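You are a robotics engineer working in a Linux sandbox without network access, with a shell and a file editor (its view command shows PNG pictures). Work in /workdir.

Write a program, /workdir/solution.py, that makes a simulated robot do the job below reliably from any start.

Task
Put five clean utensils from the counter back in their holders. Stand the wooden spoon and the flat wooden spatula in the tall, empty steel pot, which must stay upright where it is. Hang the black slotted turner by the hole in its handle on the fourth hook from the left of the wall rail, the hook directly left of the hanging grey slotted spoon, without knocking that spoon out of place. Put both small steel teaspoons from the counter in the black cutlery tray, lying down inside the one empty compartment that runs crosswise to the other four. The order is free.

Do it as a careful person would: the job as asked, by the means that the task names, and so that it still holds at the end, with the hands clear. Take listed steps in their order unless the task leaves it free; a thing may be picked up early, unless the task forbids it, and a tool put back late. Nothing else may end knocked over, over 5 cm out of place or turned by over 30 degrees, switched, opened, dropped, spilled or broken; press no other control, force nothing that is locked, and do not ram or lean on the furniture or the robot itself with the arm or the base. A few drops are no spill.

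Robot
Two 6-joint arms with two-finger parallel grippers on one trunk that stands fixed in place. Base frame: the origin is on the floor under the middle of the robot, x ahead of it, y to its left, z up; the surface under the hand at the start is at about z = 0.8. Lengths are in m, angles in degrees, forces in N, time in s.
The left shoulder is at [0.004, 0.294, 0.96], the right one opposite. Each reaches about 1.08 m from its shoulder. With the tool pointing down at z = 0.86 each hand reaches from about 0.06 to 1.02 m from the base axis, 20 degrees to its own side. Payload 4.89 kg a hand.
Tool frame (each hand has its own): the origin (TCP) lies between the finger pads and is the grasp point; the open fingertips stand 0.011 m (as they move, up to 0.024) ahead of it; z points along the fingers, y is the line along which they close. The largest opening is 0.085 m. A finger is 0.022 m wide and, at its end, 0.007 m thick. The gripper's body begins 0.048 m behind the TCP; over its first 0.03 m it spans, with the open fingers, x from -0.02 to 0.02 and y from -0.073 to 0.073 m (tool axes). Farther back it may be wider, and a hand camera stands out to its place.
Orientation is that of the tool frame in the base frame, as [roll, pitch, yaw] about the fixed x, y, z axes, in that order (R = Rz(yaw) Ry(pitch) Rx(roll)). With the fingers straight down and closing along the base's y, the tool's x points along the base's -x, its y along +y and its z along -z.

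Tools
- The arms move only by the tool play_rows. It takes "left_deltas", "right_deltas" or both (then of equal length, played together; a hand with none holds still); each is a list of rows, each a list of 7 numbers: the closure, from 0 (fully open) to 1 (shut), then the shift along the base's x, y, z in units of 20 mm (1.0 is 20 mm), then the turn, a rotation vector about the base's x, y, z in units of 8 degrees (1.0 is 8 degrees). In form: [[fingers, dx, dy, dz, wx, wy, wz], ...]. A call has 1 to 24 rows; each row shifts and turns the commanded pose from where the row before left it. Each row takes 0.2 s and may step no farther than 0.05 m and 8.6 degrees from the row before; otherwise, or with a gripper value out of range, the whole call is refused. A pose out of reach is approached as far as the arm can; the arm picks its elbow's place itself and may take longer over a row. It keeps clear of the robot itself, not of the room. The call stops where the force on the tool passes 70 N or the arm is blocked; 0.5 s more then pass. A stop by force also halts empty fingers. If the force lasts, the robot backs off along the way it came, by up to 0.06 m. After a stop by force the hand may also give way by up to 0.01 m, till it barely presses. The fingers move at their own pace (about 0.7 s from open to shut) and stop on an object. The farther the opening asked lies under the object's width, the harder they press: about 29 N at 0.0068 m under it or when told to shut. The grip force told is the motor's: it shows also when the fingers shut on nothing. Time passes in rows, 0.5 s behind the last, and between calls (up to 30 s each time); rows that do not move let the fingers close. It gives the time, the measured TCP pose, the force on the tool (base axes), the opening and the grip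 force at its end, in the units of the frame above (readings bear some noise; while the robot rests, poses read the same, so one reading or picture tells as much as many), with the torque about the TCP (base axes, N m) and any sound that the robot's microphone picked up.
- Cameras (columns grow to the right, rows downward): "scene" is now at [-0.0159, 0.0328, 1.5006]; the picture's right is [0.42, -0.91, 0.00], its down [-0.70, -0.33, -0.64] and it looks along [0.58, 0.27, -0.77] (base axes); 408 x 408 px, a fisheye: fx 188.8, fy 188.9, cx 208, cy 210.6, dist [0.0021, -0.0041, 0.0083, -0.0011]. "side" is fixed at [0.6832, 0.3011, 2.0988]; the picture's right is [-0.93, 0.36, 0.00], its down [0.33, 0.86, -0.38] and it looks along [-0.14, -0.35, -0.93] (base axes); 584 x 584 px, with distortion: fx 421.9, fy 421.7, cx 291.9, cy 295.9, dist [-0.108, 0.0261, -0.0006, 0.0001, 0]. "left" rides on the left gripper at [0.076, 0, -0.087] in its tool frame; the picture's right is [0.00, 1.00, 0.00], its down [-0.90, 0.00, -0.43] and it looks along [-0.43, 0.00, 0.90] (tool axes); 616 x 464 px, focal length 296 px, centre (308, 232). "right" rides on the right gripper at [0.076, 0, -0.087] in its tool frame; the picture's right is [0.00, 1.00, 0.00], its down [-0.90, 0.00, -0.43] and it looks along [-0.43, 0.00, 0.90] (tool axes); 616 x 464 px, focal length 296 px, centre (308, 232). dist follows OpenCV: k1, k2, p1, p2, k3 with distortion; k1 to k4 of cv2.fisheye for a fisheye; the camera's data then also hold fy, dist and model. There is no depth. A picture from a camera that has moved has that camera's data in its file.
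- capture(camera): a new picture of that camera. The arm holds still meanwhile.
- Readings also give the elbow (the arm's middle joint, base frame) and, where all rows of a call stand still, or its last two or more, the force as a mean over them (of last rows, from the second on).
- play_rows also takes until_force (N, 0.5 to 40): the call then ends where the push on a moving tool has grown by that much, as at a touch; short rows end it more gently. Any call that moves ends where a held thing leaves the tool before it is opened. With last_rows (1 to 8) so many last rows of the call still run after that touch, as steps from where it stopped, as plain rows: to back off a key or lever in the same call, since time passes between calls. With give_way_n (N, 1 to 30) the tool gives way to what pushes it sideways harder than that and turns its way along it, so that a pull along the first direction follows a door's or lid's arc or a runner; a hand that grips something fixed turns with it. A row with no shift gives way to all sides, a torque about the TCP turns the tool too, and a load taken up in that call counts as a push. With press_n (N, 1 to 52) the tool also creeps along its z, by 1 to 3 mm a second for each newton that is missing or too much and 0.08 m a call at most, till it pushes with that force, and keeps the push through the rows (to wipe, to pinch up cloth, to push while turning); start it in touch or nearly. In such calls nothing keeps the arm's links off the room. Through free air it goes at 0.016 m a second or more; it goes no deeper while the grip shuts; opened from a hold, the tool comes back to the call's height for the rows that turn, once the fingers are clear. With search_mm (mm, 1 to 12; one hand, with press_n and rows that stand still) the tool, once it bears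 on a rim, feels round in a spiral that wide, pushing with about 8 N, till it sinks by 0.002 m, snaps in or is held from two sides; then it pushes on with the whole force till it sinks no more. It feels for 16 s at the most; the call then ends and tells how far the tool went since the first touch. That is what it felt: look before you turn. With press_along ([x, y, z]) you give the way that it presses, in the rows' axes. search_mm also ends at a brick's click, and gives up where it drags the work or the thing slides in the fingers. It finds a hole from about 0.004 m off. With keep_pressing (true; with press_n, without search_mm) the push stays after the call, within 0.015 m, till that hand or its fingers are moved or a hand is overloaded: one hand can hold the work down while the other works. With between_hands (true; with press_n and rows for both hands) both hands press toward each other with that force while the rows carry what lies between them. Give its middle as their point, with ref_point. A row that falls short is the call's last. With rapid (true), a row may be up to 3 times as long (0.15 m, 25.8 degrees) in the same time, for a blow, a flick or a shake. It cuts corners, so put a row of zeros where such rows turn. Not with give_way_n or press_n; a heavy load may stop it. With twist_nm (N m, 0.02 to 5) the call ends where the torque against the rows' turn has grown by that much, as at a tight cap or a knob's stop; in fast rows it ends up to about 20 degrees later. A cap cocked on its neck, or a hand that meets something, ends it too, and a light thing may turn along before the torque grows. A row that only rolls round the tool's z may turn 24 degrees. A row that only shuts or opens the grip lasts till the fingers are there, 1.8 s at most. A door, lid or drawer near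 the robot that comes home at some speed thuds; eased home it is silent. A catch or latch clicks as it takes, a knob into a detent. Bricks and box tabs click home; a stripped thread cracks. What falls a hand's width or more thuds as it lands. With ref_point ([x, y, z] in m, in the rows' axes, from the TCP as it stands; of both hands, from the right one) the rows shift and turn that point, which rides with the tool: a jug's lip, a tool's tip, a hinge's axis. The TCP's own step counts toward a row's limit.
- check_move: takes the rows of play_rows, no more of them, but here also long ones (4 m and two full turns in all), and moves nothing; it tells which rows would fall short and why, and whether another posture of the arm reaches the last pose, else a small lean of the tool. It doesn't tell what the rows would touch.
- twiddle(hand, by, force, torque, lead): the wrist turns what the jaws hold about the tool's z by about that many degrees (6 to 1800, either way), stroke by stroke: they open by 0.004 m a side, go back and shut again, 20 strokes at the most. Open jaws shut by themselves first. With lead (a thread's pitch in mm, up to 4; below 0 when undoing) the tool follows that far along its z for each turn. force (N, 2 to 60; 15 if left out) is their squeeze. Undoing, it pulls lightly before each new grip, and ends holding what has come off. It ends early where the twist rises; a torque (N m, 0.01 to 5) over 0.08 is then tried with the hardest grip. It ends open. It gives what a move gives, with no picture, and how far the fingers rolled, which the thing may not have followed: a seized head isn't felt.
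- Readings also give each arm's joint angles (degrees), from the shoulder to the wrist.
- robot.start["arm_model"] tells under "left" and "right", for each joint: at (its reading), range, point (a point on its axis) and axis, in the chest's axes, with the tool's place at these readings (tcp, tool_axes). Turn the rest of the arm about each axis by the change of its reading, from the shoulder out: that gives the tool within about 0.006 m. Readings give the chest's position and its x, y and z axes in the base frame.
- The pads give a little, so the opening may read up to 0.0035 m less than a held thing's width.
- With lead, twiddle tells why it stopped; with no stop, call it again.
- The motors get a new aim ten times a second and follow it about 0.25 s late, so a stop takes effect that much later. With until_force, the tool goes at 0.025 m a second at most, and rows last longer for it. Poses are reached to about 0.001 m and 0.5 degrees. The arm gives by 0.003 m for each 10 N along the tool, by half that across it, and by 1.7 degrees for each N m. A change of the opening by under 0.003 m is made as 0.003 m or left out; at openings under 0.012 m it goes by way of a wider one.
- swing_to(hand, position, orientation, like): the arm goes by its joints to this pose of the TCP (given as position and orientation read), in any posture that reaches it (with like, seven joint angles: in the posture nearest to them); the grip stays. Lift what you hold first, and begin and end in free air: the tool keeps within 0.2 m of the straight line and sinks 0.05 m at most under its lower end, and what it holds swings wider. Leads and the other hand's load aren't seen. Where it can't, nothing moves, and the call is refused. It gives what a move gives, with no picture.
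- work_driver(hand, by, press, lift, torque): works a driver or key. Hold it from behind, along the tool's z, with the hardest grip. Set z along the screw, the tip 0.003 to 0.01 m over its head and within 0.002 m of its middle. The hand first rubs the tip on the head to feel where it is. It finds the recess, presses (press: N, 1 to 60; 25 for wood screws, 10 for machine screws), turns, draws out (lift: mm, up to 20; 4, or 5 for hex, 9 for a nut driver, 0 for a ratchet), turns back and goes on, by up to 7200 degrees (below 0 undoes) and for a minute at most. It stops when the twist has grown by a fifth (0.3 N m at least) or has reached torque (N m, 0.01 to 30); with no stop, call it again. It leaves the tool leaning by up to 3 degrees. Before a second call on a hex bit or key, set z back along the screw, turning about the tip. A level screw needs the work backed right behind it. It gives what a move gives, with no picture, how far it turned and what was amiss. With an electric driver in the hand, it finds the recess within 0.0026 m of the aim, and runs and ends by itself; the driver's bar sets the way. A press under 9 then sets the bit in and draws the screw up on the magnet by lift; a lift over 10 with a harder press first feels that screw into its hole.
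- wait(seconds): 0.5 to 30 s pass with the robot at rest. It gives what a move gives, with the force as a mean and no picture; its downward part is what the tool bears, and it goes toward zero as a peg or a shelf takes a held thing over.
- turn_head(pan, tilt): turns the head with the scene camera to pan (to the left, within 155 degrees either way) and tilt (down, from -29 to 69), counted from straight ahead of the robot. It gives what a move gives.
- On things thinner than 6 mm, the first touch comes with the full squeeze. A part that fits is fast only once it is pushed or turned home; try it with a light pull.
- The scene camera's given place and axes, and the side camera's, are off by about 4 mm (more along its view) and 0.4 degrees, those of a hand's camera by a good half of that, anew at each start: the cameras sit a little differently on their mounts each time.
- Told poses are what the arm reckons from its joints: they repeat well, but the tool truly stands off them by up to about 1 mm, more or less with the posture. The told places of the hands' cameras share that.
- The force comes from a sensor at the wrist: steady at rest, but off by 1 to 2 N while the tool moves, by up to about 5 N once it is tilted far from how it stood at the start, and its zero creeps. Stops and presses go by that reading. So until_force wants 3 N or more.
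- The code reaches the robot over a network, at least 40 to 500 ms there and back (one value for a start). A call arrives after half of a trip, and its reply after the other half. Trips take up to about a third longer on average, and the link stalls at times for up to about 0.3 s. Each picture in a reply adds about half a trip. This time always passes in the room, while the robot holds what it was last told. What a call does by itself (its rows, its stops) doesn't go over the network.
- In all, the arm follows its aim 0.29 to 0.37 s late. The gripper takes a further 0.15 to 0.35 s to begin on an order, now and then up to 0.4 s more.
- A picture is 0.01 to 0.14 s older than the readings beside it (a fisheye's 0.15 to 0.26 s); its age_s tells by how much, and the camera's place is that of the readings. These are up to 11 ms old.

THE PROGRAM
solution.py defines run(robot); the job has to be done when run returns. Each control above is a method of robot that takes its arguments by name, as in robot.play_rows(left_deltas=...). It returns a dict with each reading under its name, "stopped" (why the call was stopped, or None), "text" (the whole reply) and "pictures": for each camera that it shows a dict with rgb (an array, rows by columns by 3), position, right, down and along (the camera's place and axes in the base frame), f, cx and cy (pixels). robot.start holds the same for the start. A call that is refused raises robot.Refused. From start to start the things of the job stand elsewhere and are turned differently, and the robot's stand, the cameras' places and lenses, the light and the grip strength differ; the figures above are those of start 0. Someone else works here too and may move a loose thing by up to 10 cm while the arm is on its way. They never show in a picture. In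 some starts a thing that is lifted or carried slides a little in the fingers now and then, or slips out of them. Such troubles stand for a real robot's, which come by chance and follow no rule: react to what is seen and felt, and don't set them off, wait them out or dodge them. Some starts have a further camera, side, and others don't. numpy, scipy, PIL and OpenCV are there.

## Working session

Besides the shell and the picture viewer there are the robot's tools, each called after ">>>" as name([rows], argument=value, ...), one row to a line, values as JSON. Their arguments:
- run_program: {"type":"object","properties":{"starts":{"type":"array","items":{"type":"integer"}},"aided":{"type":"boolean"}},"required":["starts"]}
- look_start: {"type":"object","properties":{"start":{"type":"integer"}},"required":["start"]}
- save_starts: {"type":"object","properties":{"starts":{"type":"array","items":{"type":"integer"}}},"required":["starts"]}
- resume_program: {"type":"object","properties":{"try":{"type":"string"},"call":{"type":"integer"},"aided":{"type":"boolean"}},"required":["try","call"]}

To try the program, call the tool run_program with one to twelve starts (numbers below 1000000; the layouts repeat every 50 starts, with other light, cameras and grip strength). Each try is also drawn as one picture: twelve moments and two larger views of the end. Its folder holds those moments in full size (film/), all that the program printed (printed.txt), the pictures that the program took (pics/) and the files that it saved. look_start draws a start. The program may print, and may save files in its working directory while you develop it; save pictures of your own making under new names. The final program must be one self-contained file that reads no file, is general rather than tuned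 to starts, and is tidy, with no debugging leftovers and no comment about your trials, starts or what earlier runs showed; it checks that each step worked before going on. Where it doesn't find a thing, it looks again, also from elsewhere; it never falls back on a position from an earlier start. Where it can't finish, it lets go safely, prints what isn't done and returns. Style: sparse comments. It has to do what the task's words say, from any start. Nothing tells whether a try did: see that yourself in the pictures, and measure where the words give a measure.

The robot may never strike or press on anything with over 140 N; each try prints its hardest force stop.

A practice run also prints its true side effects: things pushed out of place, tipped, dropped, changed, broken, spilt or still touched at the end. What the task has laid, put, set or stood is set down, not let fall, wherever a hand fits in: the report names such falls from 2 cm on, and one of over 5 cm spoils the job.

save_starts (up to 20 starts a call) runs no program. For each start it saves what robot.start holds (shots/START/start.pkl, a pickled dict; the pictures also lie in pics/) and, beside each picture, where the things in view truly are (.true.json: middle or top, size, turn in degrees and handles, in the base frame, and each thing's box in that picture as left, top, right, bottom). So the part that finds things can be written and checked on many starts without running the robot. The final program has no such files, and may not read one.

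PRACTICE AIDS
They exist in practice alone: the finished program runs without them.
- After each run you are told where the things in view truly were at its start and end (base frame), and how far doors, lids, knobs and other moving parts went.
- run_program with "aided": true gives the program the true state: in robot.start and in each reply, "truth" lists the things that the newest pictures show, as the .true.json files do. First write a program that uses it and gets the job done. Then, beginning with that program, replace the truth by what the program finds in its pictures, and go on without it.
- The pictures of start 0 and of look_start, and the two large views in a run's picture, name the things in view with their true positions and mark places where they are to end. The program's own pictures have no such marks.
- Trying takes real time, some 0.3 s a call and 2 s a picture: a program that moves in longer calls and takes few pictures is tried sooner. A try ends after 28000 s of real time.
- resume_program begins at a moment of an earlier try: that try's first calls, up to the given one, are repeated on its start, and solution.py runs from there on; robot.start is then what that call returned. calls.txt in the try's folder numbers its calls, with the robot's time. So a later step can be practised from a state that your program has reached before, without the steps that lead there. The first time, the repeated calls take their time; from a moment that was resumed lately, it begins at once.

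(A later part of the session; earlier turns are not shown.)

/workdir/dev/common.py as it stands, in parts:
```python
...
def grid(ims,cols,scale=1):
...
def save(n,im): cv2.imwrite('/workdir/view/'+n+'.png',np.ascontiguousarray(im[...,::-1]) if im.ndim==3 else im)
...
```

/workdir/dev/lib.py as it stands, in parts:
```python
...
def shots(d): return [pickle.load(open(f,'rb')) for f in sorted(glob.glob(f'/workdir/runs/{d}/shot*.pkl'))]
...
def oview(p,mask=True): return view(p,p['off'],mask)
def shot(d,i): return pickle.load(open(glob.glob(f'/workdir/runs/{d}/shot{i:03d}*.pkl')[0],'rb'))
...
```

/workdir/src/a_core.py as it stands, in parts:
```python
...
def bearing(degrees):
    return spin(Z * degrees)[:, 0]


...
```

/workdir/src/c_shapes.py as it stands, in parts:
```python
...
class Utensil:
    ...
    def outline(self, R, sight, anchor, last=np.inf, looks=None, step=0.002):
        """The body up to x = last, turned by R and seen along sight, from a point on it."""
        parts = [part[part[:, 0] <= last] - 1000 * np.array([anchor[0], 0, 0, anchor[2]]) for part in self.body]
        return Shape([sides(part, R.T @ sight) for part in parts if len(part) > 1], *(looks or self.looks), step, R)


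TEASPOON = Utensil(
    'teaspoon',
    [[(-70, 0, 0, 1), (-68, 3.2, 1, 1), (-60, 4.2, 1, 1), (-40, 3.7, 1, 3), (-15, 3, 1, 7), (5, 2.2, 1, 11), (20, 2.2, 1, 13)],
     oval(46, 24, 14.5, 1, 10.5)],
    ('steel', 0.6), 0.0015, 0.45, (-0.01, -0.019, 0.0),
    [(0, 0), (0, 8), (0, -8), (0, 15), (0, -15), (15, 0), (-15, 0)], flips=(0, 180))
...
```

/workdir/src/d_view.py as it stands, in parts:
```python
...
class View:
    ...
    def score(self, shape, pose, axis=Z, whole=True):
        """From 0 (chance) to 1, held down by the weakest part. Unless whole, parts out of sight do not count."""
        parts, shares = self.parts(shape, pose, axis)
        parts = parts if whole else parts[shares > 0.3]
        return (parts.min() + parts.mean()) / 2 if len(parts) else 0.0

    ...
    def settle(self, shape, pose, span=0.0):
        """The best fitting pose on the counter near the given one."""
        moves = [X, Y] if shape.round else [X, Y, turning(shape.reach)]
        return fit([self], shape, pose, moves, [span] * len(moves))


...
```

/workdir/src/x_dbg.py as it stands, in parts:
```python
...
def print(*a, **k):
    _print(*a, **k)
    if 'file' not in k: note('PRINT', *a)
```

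View /workdir/view/a.png

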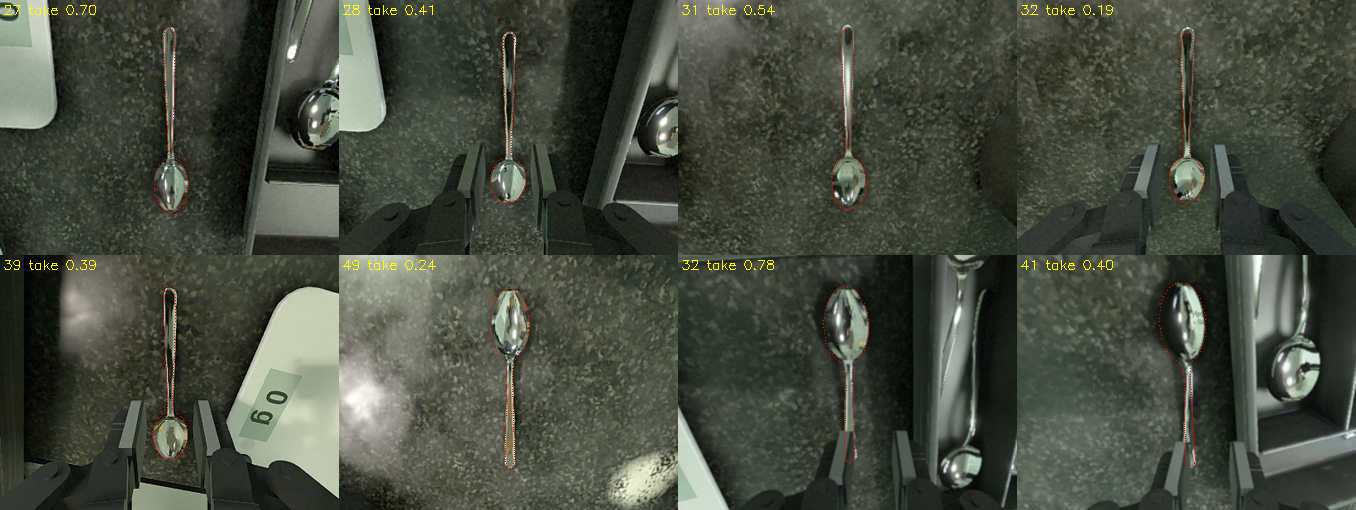

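```bash
cd /workdir/dev; cat >> lib.py <<'E'
import re
def confirms(run,name):
    """(shot, pose, whole) of the confirm steps for a utensil"""
    out=[]; cur=None; idx=None; n=0
    for l in open(f'/workdir/runs/{run}/log.txt'):
        if l.startswith('plan '): cur=l[5:l.index(' [')]
        if l.startswith('shot '): idx=int(l.split()[1])
        if 'confirm<take' in l and cur==name:
            p=shot(run,idx); out.append((idx,p,np.array(l[l.index('[')+1:l.index(']')].split(),float),p['read'][p['cam']+'_gripper_width']>.08))
    return out
E
cat > t14.py <<'E'
from lib import *
np.set_printoptions(precision=2)
G=TEASPOON.outline(np.eye(3),-Z,np.zeros(3),looks=('grey',0.)); G3=TEASPOON.outline(np.eye(3),-Z,np.zeros(3),looks=('grey',0.25))
rng=np.random.default_rng(0); rows=[]
for s in range(1,7):
    seen=set()
    for i,p,q,whole in confirms(f'014_start{s}','teaspoon'):
        key=(tuple(np.round(q[:2],1)),whole)
        if key in seen: continue
        seen.add(key); v=oview(p); r=[]
        for sh in (TEASPOON.lying,G,G3):
            f=v.settle(sh,q,.003); nul=max(v.score(sh,v.settle(sh,q+np.r_[bearing(q[3]+90*k)[:2]*.025,0,0],.008),whole=whole) for k in (1,-1))
            r+=[v.score(sh,f,whole=whole),nul]
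        rows.append(r); print(s,i,'H' if whole else 'P',np.array(r))
E
python3 t14.py; cat > t15.py <<'E'
from lib import *
ims=[]
for s,k in ((2,0),(2,-1),(3,-1),(5,-1),(6,0),(1,0)):
    p=[p for p in shots(f'014_start{s}') if p['tag']=='count_laid'][k]
    ims.append(cv2.resize((255*(p['rgb'][0:320,245:371]/255.)**.75).astype(np.uint8),None,fx=1.5,fy=1.5,interpolation=cv2.INTER_CUBIC))
save('a',grid(ims,6))
E
python3 t15.py
```

```text
1 27 H [ 0.59 -0.08  0.58  0.14  0.58  0.13]
1 28 P [ 0.6  -0.07  0.62  0.14  0.57  0.09]
1 31 H [0.81 0.04 0.7  0.21 0.72 0.18]
1 32 P [ 0.78 -0.02  0.68  0.19  0.7   0.17]
1 40 H [0.57 0.   0.72 0.34 0.62 0.29]
1 41 P [0.38 0.03 0.59 0.36 0.52 0.17]
2 27 H [ 0.69 -0.01  0.54  0.18  0.57  0.21]
2 28 P [0.42 0.22 0.57 0.28 0.6  0.27]
2 36 H [0.58 0.01 0.58 0.14 0.57 0.12]
2 37 P [0.64 0.01 0.65 0.11 0.66 0.11]
3 27 H [ 0.61 -0.17  0.61  0.13  0.63  0.13]
3 28 P [ 0.49 -0.15  0.49  0.14  0.48  0.1 ]
3 31 H [ 0.83 -0.02  0.73  0.22  0.75  0.18]
3 32 P [ 0.73 -0.1   0.72  0.19  0.73  0.18]
4 27 H [ 0.71 -0.09  0.6   0.2   0.61  0.19]
4 28 P [ 0.58 -0.14  0.44  0.19  0.41  0.12]
4 31 H [ 0.54 -0.04  0.55  0.12  0.52  0.11]
4 32 P [ 0.2  -0.03  0.6   0.12  0.58  0.1 ]
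4 62 H [-0.07  0.04  0.09  0.14  0.11  0.12]
5 55 H [ 0.58 -0.09  0.52  0.18  0.49  0.15]
5 56 P [ 0.66 -0.16  0.68  0.15  0.7   0.13]
5 59 H [0.79 0.   0.71 0.41 0.73 0.15]
5 60 P [0.66 0.02 0.68 0.2  0.68 0.17]
6 38 H [ 0.69 -0.13  0.57  0.2   0.59  0.14]
6 39 P [ 0.4  -0.16  0.54  0.17  0.6   0.12]
6 49 H [ 0.24 -0.11  0.5   0.17  0.48  0.12]
```

View /workdir/view/a.png

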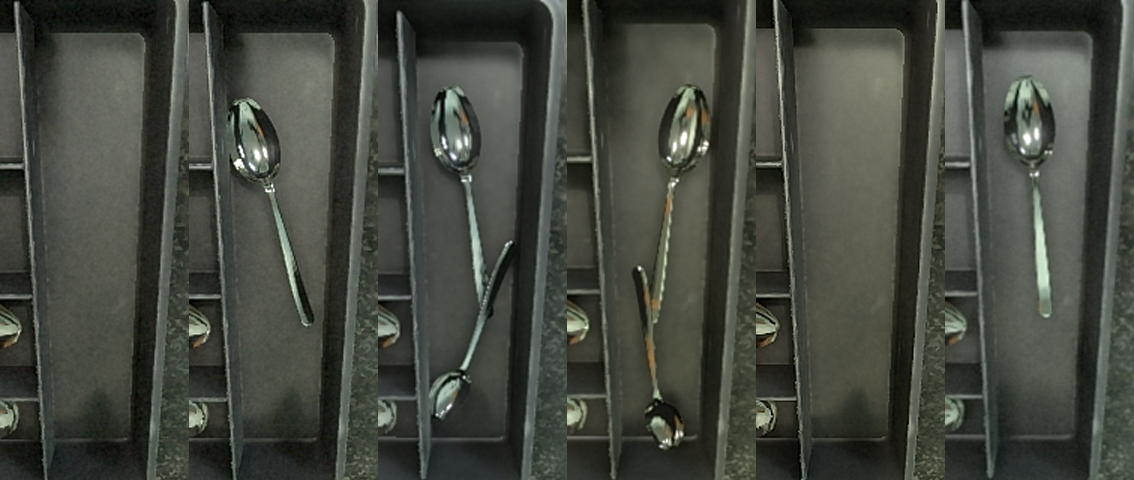

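```bash
cd /workdir; for s in 2 3 5; do echo == $s; grep -E '^plan teas|grip<take|<lay|sight (True|False)' runs/014_start$s/log.txt | awk '/plan teas/{f=1} f' | grep -v -E 'score|move<lay' | sed 's/stopped in row.*/STOP/; s/j7.*  *\(STOP\)*/\1/; s/  */ /g' | awk '/plan teas/{p=$0; next} /grip<take/{g=$0;next} /sight/{if(n++<2||1){print p; print g}} {print}' | head -12 | cut -c1-140; done; echo; grep -B4 -A3 'slipped' runs/014_start[36]/log.txt | cut -c10-230 | grep -v shot | sed 's/  */ /g'; grep -B7 -A9 'out of reach' runs/014_start5/log.txt | cut -c1-150| sed 's/  */ /g'
```

```text
== 2
plan teaspoon [ 0.5669 0.0961 0.8 170.2695] left (0, -0.01, (0, -15)) 9.4
226 l grip<take [0.5756 0.0898 0.8275] err [ 0.3 0.6 -0.5] F [-0.5 1.2 2.1] w 0.0029 
 sight True [ 6.5 -0. 0. ] -0.0
240 l feel<lay [ 0.3656 -0.0912 0.8326] err [ 0.3 -0.3 3.6] F [-0.6 0.5 1.1] w 0.0029 STOP
243 l grip<lay [ 0.3656 -0.0911 0.8347] err [0. 0.1 0. ] F [-0.5 0.2 0.8] w 0.0108 
plan teaspoon [ 0.5966 -0.1543 0.8 93.5204] right (180, -0.01, (0, 0)) 11.6
422 r grip<take [0.2287 0.1124 0.8255] err [-0.1 0. 0.2] F [-0.3 0.2 0.4] w 0.0124 
 sight True [-27.1 0. -30.3] 18.6
plan teaspoon [ 0.5966 -0.1543 0.8 93.5204] right (180, -0.01, (0, 0)) 11.6
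422 r grip<take [0.2287 0.1124 0.8255] err [-0.1 0. 0.2] F [-0.3 0.2 0.4] w 0.0124 
 sight True [36.6 0. -1.3] 0.7
plan teaspoon [ 0.5966 -0.1543 0.8 93.5204] right (180, -0.01, (0, 0)) 11.6
== 3
plan teaspoon [ 0.5502 0.0301 0.8 180.2966] left (0, -0.01, (0, -15)) 9.6
153 l grip<take [0.5598 0.0247 0.8285] err [-0.3 0.1 0.8] F [0.3 0.2 1.3] w 0.0069 
 sight True [ 0.9 -0. 0. ] -0.0
165 l feel<lay [ 0.4091 -0.1418 0.8342] err [ 0.2 -0.4 5.2] F [ 0. -0.9 0.4] w 0.0063 STOP
168 l grip<lay [ 0.4093 -0.1406 0.8361] err [ 0.1 0.9 -0.1] F [-0.2 -0.1 -0.7] w 0.0141 
plan teaspoon [ 0.6263 -0.2233 0.8 90.3068] right (180, -0.01, (0, -15)) 9.3
199 r grip<take [ 0.6313 -0.2327 0.8288] err [-1.1 0.2 0.7] F [0.2 0.2 1.1] w 0.0069 
 sight False [0. 0. 0.] 0.0
215 r feel<lay [ 0.4728 -0.1419 0.8401] err [ 0.2 1. 11.1] F [0.2 0. 0.6] w 0.0033 STOP
218 r grip<lay [ 0.4725 -0.1418 0.8417] err [-0.2 0.1 -0.3] F [-0.1 0. -0.3] w 0.0108 
plan teaspoon [ 0.6263 -0.2233 0.8 90.3068] right (180, -0.01, (0, -15)) 9.3
248 r grip<take [0.2912 0.1254 0.8259] err [-0.1 -0.1 0.2] F [ 0.6 -0.5 -0.1] w 0.0123 
== 5
plan teaspoon [ 0.4776 0.0613 0.8 331.2068] left (180, -0.01, (0, -8)) 10.8
303 l grip<take [0.4676 0.0633 0.8269] err [-0.1 0.1 0.1] F [0.5 0.7 0.5] w 0.0072 
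 sight True [-24.7 -0. -0. ] -0.0
316 l feel<lay [ 0.447 -0.1413 0.8322] err [-0.6 -0.5 5.3] F [-0.1 0.7 0.1] w 0.0072 STOP
319 l grip<lay [ 0.4474 -0.1413 0.8343] err [0.3 0. 0.1] F [ 0.1 0.5 -0.4] w 0.0149 
plan teaspoon [ 0.5711 -0.3079 0.8 92.7597] right (0, -0.01, (0, 15)) 9.3
350 r grip<take [ 0.5758 -0.3173 0.8284] err [-0.1 -0. 0.5] F [0.8 0.1 2.8] w 0.0032 
 sight True [6. 0. 0.] -0.0
368 r feel<lay [ 0.3653 -0.1402 0.8319] err [0.3 0.4 2.9] F [-0.2 0.8 0.9] w 0.0032 STOP
371 r grip<lay [ 0.3654 -0.1402 0.834 ] err [0.1 0. 0.1] F [-0.3 0.7 0. ] w 0.0108 
plan teaspoon [ 0.5711 -0.3079 0.8 92.7597] right (0, -0.01, (0, 15)) 9.3
401 r grip<take [0.2401 0.1257 0.8248] err [ 0. -0.1 -0. ] F [0.5 0.8 0.2] w 0.0124 

start3/log.txt-312 r feel<take [0.372 0.1895 0.8237] err [0.2 0.7 5.7] F [-0.1 -0.3 1.9] w 0.0333 j7 -35.5 stopped in row 7 (right hand): the force on the tool changed by as much as was asked; the 
start3/log.txt-314 r move<take [0.3721 0.1896 0.826 ] err [0.1 0.1 0.5] F [ 0.4 -0.2 0.1] w 0.0333 j7 -35.5 
start3/log.txt-315 r grip<take [0.3721 0.1895 0.8259] err [ 0.1 -0. 0.3] F [ 0.4 -0.2 0. ] w 0.012 j7 -35.5 
start3/log.txt-317 r move<take [0.3718 0.1894 0.9598] err [-0.3 -0.1 -0.2] F [ 0.6 0. -0.7] w 0.0 j7 -35.5 stopped in row 8 (right hand): the held thing left the tool; the commanded pose is now the 
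start3/log.txt:PRINT Setback: the wooden spoon slipped out
start3/log.txt-319 r move<recover [0.3718 0.1893 0.9903] err [ 0. -0.1 0.3] F [ 0. -0.2 -0.5] w 0.0 j7 -35.5 
start3/log.txt-324 r move<park [ 0.3809 -0.5797 1.1398] err [ 0.9 0.3 -0.2] F [ 0. -1.2 0.2] w 0.0852 j7 -48.5 
start3/log.txt-328 l move<count_stood [0.648 0.2109 1.1719] err [ 0.2 -0.6 -1.1] F [ 0.3 0.6 -1. ] w 0.0852 j7 7.1 

start6/log.txt-95 r feel<take [ 0.5872 -0.0104 0.8247] err [-0.1 0.3 4.6] F [-0.4 0.2 0.8] w 0.0384 j7 28.7 stopped in row 7 (right hand): the force on the tool changed by as much as was asked; the 
start6/log.txt-97 r move<take [ 0.5874 -0.0107 0.8269] err [ 0.2 -0.3 0.4] F [-0.6 0.4 -0.6] w 0.0384 j7 28.7 
start6/log.txt-98 r grip<take [ 0.5874 -0.0107 0.8268] err [ 0.1 -0.2 0.2] F [-0.6 0.4 -0.8] w 0.0196 j7 28.7 
start6/log.txt-100 r move<take [ 0.5873 -0.0106 0.9435] err [ -0.1 0.1 -16.5] F [-0.8 0.4 -0.9] w 0.0 j7 28.7 stopped in row 6 (right hand): the held thing left the tool; the commanded pose is now the 
start6/log.txt:PRINT Setback: the turner slipped out
start6/log.txt-105 l move<park [0.3789 0.5799 1.1392] err [-1.1 -0.1 -0.8] F [ 0.2 0.1 -0.1] w 0.0851 j7 -48.4 
start6/log.txt-107 r move<recover [ 0.5874 -0.0101 0.9903] err [0.1 0.4 0.3] F [-0.8 0.2 -0.9] w 0.0 j7 28.7 
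start6/log.txt-112 r move<park [ 0.3797 -0.5795 1.1399] err [-0.3 0.5 -0.1] F [0. 0.4 0.1] w 0.0848 j7 -48.5 

start6/log.txt-879 r feel<take [0.3199 0.1727 0.823 ] err [0.3 0.2 5. ] F [-0.2 0. 1.3] w 0.0328 j7 -35.7 stopped in row 7 (right hand): the force on the tool changed by as much as was asked; the 
start6/log.txt-881 r move<take [0.3197 0.1729 0.8249] err [-0.2 0.2 0.1] F [-0.3 -0.2 0.3] w 0.0328 j7 -35.7 
start6/log.txt-883 r grip<take [0.3197 0.1729 0.8249] err [-0.2 0.2 0.1] F [-0.3 0. 0.5] w 0.012 j7 -35.7 
start6/log.txt-884 r move<take [0.3196 0.1727 0.8928] err [ -0.1 -0.2 -67.2] F [-0.3 0. 0.1] w 0.0 j7 -35.7 stopped in row 4 (right hand): the held thing left the tool; the commanded pose is now the 
start6/log.txt:PRINT Setback: the wooden spoon slipped out
start6/log.txt-887 r move<recover [0.3195 0.1728 0.9897] err [-0.1 0.1 -0.3] F [-0.5 -0.2 0.4] w 0.0 j7 -35.7 
start6/log.txt-892 r move<park [ 0.3803 -0.5806 1.1394] err [ 0.3 -0.6 -0.6] F [-0.2 0.3 0.3] w 0.0851 j7 -48.6 
start6/log.txt-895 l move<count_stood [0.5288 0.325 1.1731] err [ 0.6 -0.3 0.1] F [ 0. 0.2 -0.8] w 0.0851 j7 -4.6 
 score sight<watch_handle 0.44 [ 0.8451 -0.1137 1.4076 3.8837]
 sight True [-0.4 0. 4.2] 3.9 hole [ 0.8709 -0.1083 1.422 ]
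126 r feel<thread [ 0.769 -0.1297 1.4063] err [-0.2 -0.6 -2.7] F [-1.9 0.5 -3.1] w 0.0196 j7 0.3 
shot 28 watch_handle left
 score sight<watch_handle 0.5 [ 0.8422 -0.1143 1.4136 0.6721]
 sight True [ 0.1 0. -0. ] 0.7 hole [ 0.8687 -0.1087 1.4266]
127 r feel<hang [ 0.7683 -0.1294 1.4068] err [-1. -1.7 -7.2] F [-1.9 0.5 -2.2] w 0.0196 j7 0.3 
PRINT Setback: the hook is out of reach with this grip
131 r move<recover [ 0.5906 -0.0607 0.9836] err [-1.1 -0.8 -0.7] F [-0.2 0.5 -0.4] w 0.0196 j7 23.2 
142 r feel<recover [ 0.5911 -0.0604 0.8321] err [-0.6 -0.5 2.8] F [0. 0.2 0.9] w 0.0196 j7 23.2 stopped in row 20 (right hand): the force on the to
143 r grip<recover [ 0.5911 -0.0604 0.8321] err [0. 0. 0.] F [-0.5 0.1 0.7] w 0.0335 j7 23.2 
148 l move<park [0.3801 0.5814 1.1402] err [0.1 1.4 0.2] F [0. 0. 0.] w 0.0853 j7 -48.8 
150 r move<recover [ 0.5911 -0.0605 0.99 ] err [ 0. -0.3 0. ] F [-0.3 0.5 -0.8] w 0.0335 j7 23.2 
155 r move<park [ 0.3803 -0.5807 1.14 ] err [ 0.3 -0.7 0. ] F [ 0. 0.2 -0.1] w 0.0853 j7 -48.6 
159 r move<count_hung [ 0.5998 -0.1057 1.3593] err [-0.2 0.5 -0.7] F [-4.8 0.5 -4. ] w 0.0853 j7 5.3 
shot 29 count_hung right
 score count_hung<chore 0.16 [ 0.8878 -0.1189 1.4241 5.4136]
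```

```bash
cd /workdir; for s in 1 2 3 4 5 6; do echo == $s $(grep -A1 -E 'sight<stand' runs/014_start$s/log.txt | grep -v '^--' | sed 's/.*sight<stand \([0-9.]*\).*/s\1/; s/sight True//; s/  */ /g' | tr '\n' ' ') '|' $(grep -E 'sight (T|F).*hole' runs/014_start$s/log.txt | head -2 | sed 's/sight True//; s/hole.*//; s/  */ /g'| tr '\n' ' '); done; echo; awk '/sight_hook</{f=1} /out of reach/{exit} f' runs/014_start5/log.txt | grep -E 'sight_hook<hang|sight (T|F)|<thread|<poise' | sed 's/  */ /g; s/ w .*j7//' | cut -c1-120; echo; grep -E '<stand|stand l' runs/014_start2/log.txt | head -22 | sed 's/  */ /g; s/ j7//' | cut -c1-130
```

```text
== 1 s0.53 [9.7 0. 0.5] -0.0 s0.71 [3.6 0. 2.6] -0.9 | [ 0.1 -0. 0.6] -0.2 [-0. -0. -0.] -0.0
== 2 s0.39 [-27.1 0. -30.3] 18.6 s0.49 [36.6 0. -1.3] 0.7 s0.72 [0.7 0. 1.6] -0.3 | [-1.6 0. -1.6] 0.4 [ 0. 1.1 -0. ] 0.0
== 3 s0.71 [ 7. 0. -2.3] 1.3 s0.66 [ 5.5 -0. 0. ] -0.3 | [11. -0. 1.3] 6.0 [0. 0.6 0. ] -0.0
== 4 s0.46 [ 8.3 -0. -0.9] 0.4 s0.75 [3.1 0. 1.3] -0.6 | [-1.6 -0. -1.5] 0.1 [-0. 0.2 0. ] -0.0
== 5 s0.39 [30.5 -0. 0. ] 0.0 s0.76 [ 4. 0. -1.9] 0.9 | [-3. -0. -0.9] 0.0 [-0. -0. -0.] 0.0
== 6 s0.51 [ 5.5 0. -0.2] 0.1 s0.78 [ 2.5 -0. 0.3] 0.1 | [11.2 -0. 0. ] 0.4 [-0. 1.3 0. ] -0.0

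 score sight_hook<hang 0.5 [ 0.8718 -0.1064 1.4218 0. ]
 score sight_hook<hang 0.37 [ 0.8719 -0.1064 1.4218 0. ]
 score sight_hook<hang 0.5 [ 0.8719 -0.1064 1.4218 0. ]
 sight True [-3. -0. -0.9] 0.0 hole [ 0.8305 -0.1064 1.4217]
 sight True [-0. -0. -0.] 0.0 hole [ 0.8305 -0.1064 1.4217]
98 r feel<poise [ 0.74 -0.1064 1.4198] err [ 0.4 0. -0.5] F [-2.7 0.3 -2.9] 13.9 
 sight True [-1. -0. -0.1] 0.0 hole [ 0.8496 -0.1064 1.4324]
100 r feel<poise [ 0.7612 -0.1065 1.4197] err [ 0.6 -0.1 -0.4] F [-3. 0.8 -3.2] 13.5 
 sight True [-0.1 -0. 0.2] 0.0 hole [ 0.8709 -0.1065 1.4325]
101 r feel<poise [ 0.7613 -0.1065 1.4166] err [ 0.8 -0.1 0.7] F [-2.7 0.3 -2.7] 13.5 
 sight True [ 0.3 -0. 0.1] 0.2 hole [ 0.8706 -0.1065 1.4296]
103 r feel<thread [ 0.7641 -0.1066 1.4035] err [ 1. -0.2 0.2] F [ 0.9 1.2 -1.2] 13.4 
 sight True [-0.6 -0. 6.6] 6.8 hole [ 0.871 -0.1066 1.4258]
104 r feel<thread [ 0.7615 -0.1063 1.4188] err [ 0.1 0.1 -0.2] F [-2.1 0.6 -2.5] 14.2 
 sight True [0.8 0. 1.1] 0.3 hole [ 0.8692 -0.1063 1.4293]
109 r feel<poise [ 0.7416 -0.1163 1.4185] err [ 0.4 -0.1 -0.2] F [-1.9 0.6 -2.8] 7.8 
 sight True [0.3 0. 0.1] 0.4 hole [ 0.848 -0.1052 1.432 ]
111 r feel<poise [ 0.7636 -0.1158 1.4194] err [0. 0.4 0.1] F [-2.8 0.8 -2.7] 7.4 
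 sight True [ 0.1 0. -0.2] -0.0 hole [ 0.8701 -0.1047 1.4318]
112 r feel<poise [ 0.7638 -0.1159 1.4156] err [0.2 0.3 0.1] F [-2.3 0.8 -2.8] 7.4 
 sight True [-0.2 -0. 0.2] 0.1 hole [ 0.8704 -0.1048 1.4283]
113 r feel<thread [ 0.7657 -0.1156 1.403 ] err [-0.3 0.6 0.3] F [-2.8 0.4 -1.8] 7.4 
 sight True [0.1 0. 7.3] 7.7 hole [ 0.8684 -0.1051 1.4265]
115 r feel<thread [ 0.7647 -0.1165 1.4115] err [-0.4 -0.4 -7.3] F [-2. 0.3 -2.2] 7.4 
 sight True [0.4 0. 0.2] 0.3 hole [ 0.8683 -0.1055 1.428 ]
120 r feel<poise [ 0.746 -0.1294 1.4114] err [-0. -0.1 -0.6] F [-2.5 0.5 -2.4] 0.8 
 sight True [ 0.7 -0. 0.9] 0.0 hole [ 0.8463 -0.1083 1.4324]
122 r feel<poise [ 0.7684 -0.1294 1.4112] err [-0.6 -0.3 -0.3] F [-3.3 0.7 -3. ] 0.4 
 sight True [-1.1 -0. -0.6] 0.3 hole [ 0.8698 -0.108 1.4322]
123 r feel<poise [ 0.768 -0.1291 1.4078] err [ 0.2 0.3 -0.1] F [-2.7 0.2 -2.2] 0.4 
 sight True [ 0.6 -0. 0.5] 0.2 hole [ 0.8688 -0.108 1.4284]
124 r feel<thread [ 0.7724 -0.1291 1.3954] err [ 0.7 0.2 -0.1] F [2.3 2.4 0.5] 0.2 
 sight True [-0.4 0. 4.2] 3.9 hole [ 0.8709 -0.1083 1.422 ]
126 r feel<thread [ 0.769 -0.1297 1.4063] err [-0.2 -0.6 -2.7] F [-1.9 0.5 -3.1] 0.3 
 sight True [ 0.1 0. -0. ] 0.7 hole [ 0.8687 -0.1087 1.4266]

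433 r move<stand [0.6174 0.2774 1.1794] err [-0.3 -0.9 -0.3] F [-0.2 -1.7 0.5] w 0.0115 -0.8 
436 l move<stand [0.4671 0.3467 1.1543] err [-0.2 0.2 0.7] F [0.3 0.4 1.3] w 0.0851 -77.9 
shot 64 stand left
 score fixture<stand 0.71 [0.5529 0.2205 0.8 0. ]
 score sight<stand 0.39 [ 0.6107 0.2712 1.076 18.5894]
440 r move<stand [0.6097 0.2753 1.1183] err [-0.3 -0.7 0.2] F [ 0.3 -1.2 0.9] w 0.0115 -1.2 
446 r feel<stand [0.5951 0.2603 0.9987] err [ 0.9 -0.3 0.6] F [ 0.2 -0.7 0.6] w 0.0115 -1.2 
448 r feel<stand [0.5947 0.2604 0.9934] err [ 0.5 -0.2 37.3] F [ 0.1 -0.5 1.5] w 0.0115 -1.2 stopped in row 5 (right hand): the fo
452 r move<stand [0.6101 0.2759 1.1682] err [ 0.1 -0.1 0.1] F [ 0. -1.2 -0.4] w 0.0115 -1.2 
shot 65 stand left
 score fixture<stand 0.69 [0.5461 0.2182 0.8 0. ]
 score sight<stand 0.49 [0.5652 0.2322 1.0431 0.6587]
455 r move<stand [0.6195 0.2891 1.148 ] err [ 0.3 -0.1 0.7] F [-0.2 -0.9 0.2] w 0.0115 -0.9 
461 r feel<stand [0.6086 0.2788 1.0272] err [-0.6 -0.7 -0.1] F [ 0. -0.8 0.6] w 0.0115 -1.0 
466 r feel<stand [0.6081 0.2785 0.9935] err [-1.1 -1. 8.2] F [-0.6 -1.3 1.1] w 0.0115 -0.9 stopped in row 19 (right hand): the for
467 r grip<stand [0.6093 0.2791 0.9935] err [1.2 0.6 0. ] F [ 0.2 -0.7 1.2] w 0.0176 -1.0 
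469 r grip<stand [0.6093 0.2791 0.9935] err [0.9 0.5 0. ] F [ 0.1 -0.8 1. ] w 0.0403 -1.0 
471 r move<stand [0.5699 0.2402 1.0766] err [ 0.5 -0.1 0. ] F [ 0. -0.8 0.5] w 0.0403 -1.1 
516 r move<stand [0.6215 0.2505 1.1823] err [ 1.2 -1. -1. ] F [-1. -1.8 0.4] w 0.0121 13.1 
520 l move<stand [0.5073 0.3696 1.1533] err [-0.6 0.1 -0.3] F [1.1 0.7 2. ] w 0.0851 -100.6 
shot 69 stand left
 score fixture<stand 0.55 [0.5484 0.2202 0.8 0. ]
```

```bash
cd /workdir; ls; ls src dev; wc -l src/*; cat src/a_core.py src/b_arm.py
```

```text
dev
pics
runs
shots
solution.py
src
start0
view
dev:
base0.py
base1.py
build.sh
common.py
fs.py
kin.py
lg.sh
lib.py
m1.py
mf.py
path.py
sh.py
summ.py
t1.py
t10.py
t11.py
t12.py
t13.py
t14.py
t15.py
t2.py
t3.py
t4.py
t5.py
t6.py
t7.py
t8.py
t9.py
v1.py
v10.py
v2.py
v3.py
v4.py
v5.py
v6.py
v7.py
v8.py
v9.py

src:
a_core.py
b_arm.py
c_shapes.py
d_view.py
e_grasp.py
f_job.py
old
x_dbg.py
     75 src/a_core.py
    118 src/b_arm.py
    127 src/c_shapes.py
    166 src/d_view.py
     63 src/e_grasp.py
    398 src/f_job.py
      0 src/old
     68 src/x_dbg.py
   1015 total
from collections import Counter
from itertools import product

import cv2
import numpy as np
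from scipy import fft, ndimage
from scipy.spatial.distance import cdist
from scipy.spatial.transform import Rotation

X, Y, Z = np.eye(3)
COUNTER = 0.8
TRAVEL = 1.14
FULL_OPENING = 0.085
CAMERA = np.array([0.076, 0, -0.087])
CAMERA_AXES = np.array([[0, 1, 0], [-0.90245, 0, -0.4308], [-0.4308, 0, 0.90245]])


class Setback(Exception):
    """A step did not work out; the job may be tried again."""


# ---------------------------------------------------------------- geometry

def unit(v):
    return np.asarray(v, float) / np.linalg.norm(v)


def wrap(degrees):
    return (degrees + 180) % 360 - 180


def spin(vector):
    return Rotation.from_rotvec(vector, degrees=True).as_matrix()


def spin_of(R):
    return Rotation.from_matrix(R).as_rotvec(degrees=True)


def bearing(degrees):
    return spin(Z * degrees)[:, 0]


def azimuth(v):
    return np.degrees(np.arctan2(v[1], v[0]))


def tool(heading, pitch=0.0, roll=0.0):
    """Fingers down, camera towards heading; pitch swings the fingers towards the camera's side."""
    return spin(Z * heading) @ spin(Y * -pitch) @ spin(X * roll) @ np.diag([1.0, -1.0, -1.0])


def dipped(heading, dip):
    """The turn of a utensil whose head points towards heading and by dip downwards."""
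    return spin(Z * heading) @ spin(Y * dip)


def camera_at(eye, target):
    """The tool's pose that has its camera, from below the fingers, look from eye at target."""
    along = unit(target - eye)
    right = unit(np.cross(Z, along))
    R = np.column_stack([right, np.cross(along, right), along]) @ CAMERA_AXES
    return eye - R @ CAMERA, R


def swing_and_heading(R):
    axis = np.cross(-Z, R[:, 2])
    size = np.linalg.norm(axis)
    swing = axis * np.degrees(np.arctan2(size, -R[2, 2])) / max(size, 1e-9)
    return swing, azimuth(spin(-swing) @ R[:, 0])


def tip_ahead(opening):
    return np.sqrt(0.0573 ** 2 - (opening / 2 - 0.006) ** 2) - 0.0333


# ---------------------------------------------------------------- arms

class Arm:
    def __init__(self, robot, readings, side):
        self.robot, self.readings, self.side = robot, readings, side
        self.sign = 1 if side == 'left' else -1
        self.shoulder = np.array([0.06, 0.42 * self.sign, 0.96])
        self.closure = 1 - min(self.width / FULL_OPENING, 1)
        self.aim = self.pose
        self.camera_offset = np.zeros(3)
        self.load = None

    def read(self, name):
        return np.array(self.readings[f'{self.side}_{name}'], float)

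    @property
    def pose(self):
        return self.read('position'), Rotation.from_euler('xyz', self.read('orientation'), degrees=True).as_matrix()

    @property
    def width(self):
        return float(self.read('gripper_width'))

    @property
    def holding(self):
        return self.load is not None and self.width > self.load.width / 2

    def plane(self, p, R):
        """Azimuth of the upright plane in which the arm folds."""
        wrist = p - 0.2422 * R[:, 2] - self.shoulder
        return azimuth(wrist) + self.sign * np.degrees(np.arcsin(0.127 / max(np.hypot(*wrist[:2]), 0.128)))

    def stretch(self, p, R):
        axis = bearing(self.plane(p, R) + 90)
        wrist = p - 0.2422 * R[:, 2] - 0.1 * unit(np.cross(R[:, 2], axis)) + self.sign * 0.127 * axis
        return np.linalg.norm(wrist - self.shoulder)

    def twist(self, p, R):
        """Roughly the last joint's angle from the middle of its range."""
        return wrap(swing_and_heading(R)[1] - self.plane(p, R) - 180)

    def reaches(self, p, R):
        return self.stretch(p, R) <= 0.806 and abs(self.twist(p, R)) <= 160

    def play(self, poses, **options):
        """Runs through the poses, one a row. Returns why it stopped early, or None."""
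        for first in range(0, len(poses), 24):
            rows = []
            for p, R in poses[first:first + 24]:
                step = (self.closure, *(p - self.aim[0]) / 0.02, *spin_of(R @ self.aim[1].T) / 8)
                rows.append([float(v) for v in step])
                self.aim = p, R
            self.readings.update(self.robot.play_rows(**{self.side + '_deltas': rows}, **options))
            stopped = self.readings['stopped']
            # The arm comes to rest a little off its aim, so only a share of a small miss is put down to the aim.
            miss, turn = self.pose[0] - self.aim[0], spin_of(self.pose[1] @ self.aim[1].T)
            share = 1 if stopped or np.linalg.norm(miss) > 0.0025 or np.linalg.norm(turn) > 1.5 else 0.25
            self.aim = self.aim[0] + share * miss, spin(share * turn) @ self.aim[1]
            if self.load and not self.holding:
                raise Setback(f'the {self.load.utensil.name} slipped out')
            if stopped:
                return stopped
        return None

    def line(self, start, end, pace):
        """Poses from start to end, turning the way round that the wrist allows."""
        ends = [np.r_[p, swing_and_heading(R)[0], self.plane(p, R) + 180 + self.twist(p, R)] for p, R in (start, end)]
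        change = ends[1] - ends[0]
        turn = np.linalg.norm(change[3:6]) + abs(change[6])
        count = int(max(np.linalg.norm(change[:3]) / 0.045, turn / 8) / pace) + 1
        return [(v[:3], spin(v[3:6]) @ tool(v[6])) for v in np.linspace(*ends, count + 1)[1:]]

    def move(self, p, R, via=(), pace=1.0):
        stops = [self.aim, *via, (np.array(p), R)]
        poses = [pose for leg in zip(stops, stops[1:]) for pose in self.line(*leg, pace)]
        stopped = self.play(poses + poses[-1:] * 2)
        if stopped or np.linalg.norm(self.pose[0] - p) > 0.01:
            raise Setback(f'the {self.side} arm did not get through: {stopped}')

    def shift(self, step, pace=0.5):
        p, R = self.pose
        self.move(p + step, R, pace=pace)

    def rise(self, height):
        if self.pose[0][2] < height - 0.005:
            self.shift(Z * (height - self.pose[0][2]))

    def feel(self, p, R, force=4.0, pace=0.045):
        """Creeps to a pose till it touches something. Returns whether it did."""
        return bool(self.play(self.line(self.aim, (p, R), pace), until_force=force))

    def grip(self, opening):
        self.closure = 1 - opening / FULL_OPENING
        self.play([self.aim] * 2)

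    def release(self, room):
        self.load = None
        self.grip(self.width + room)

    def travel(self, p, R):
        """Goes to a pose, the fingers open, by way of a height that clears all on the counter."""
        here, turn = self.pose
        self.closure = 0
        self.move(p, R, via=[(np.r_[at[:2], TRAVEL], by) for at, by in ((here, turn), (p, R)) if at[2] < TRAVEL - 0.02])

    def park(self):
        place = np.array([0.38, 0.58 * self.sign, TRAVEL])
        if np.linalg.norm(self.pose[0] - place) > 0.01:
            self.travel(place, tool(180))

    def look(self, masked=True):
        self.readings.update(self.robot.capture(camera=self.side))
        return View(self.readings['pictures'][self.side], self.pose[1] @ self.camera_offset, self.width if masked else None)

    def look_down(self, eye, heading=180):
        self.travel(eye - tool(heading) @ CAMERA, tool(heading))
        return self.look()wc: src/old: Is a directory
```

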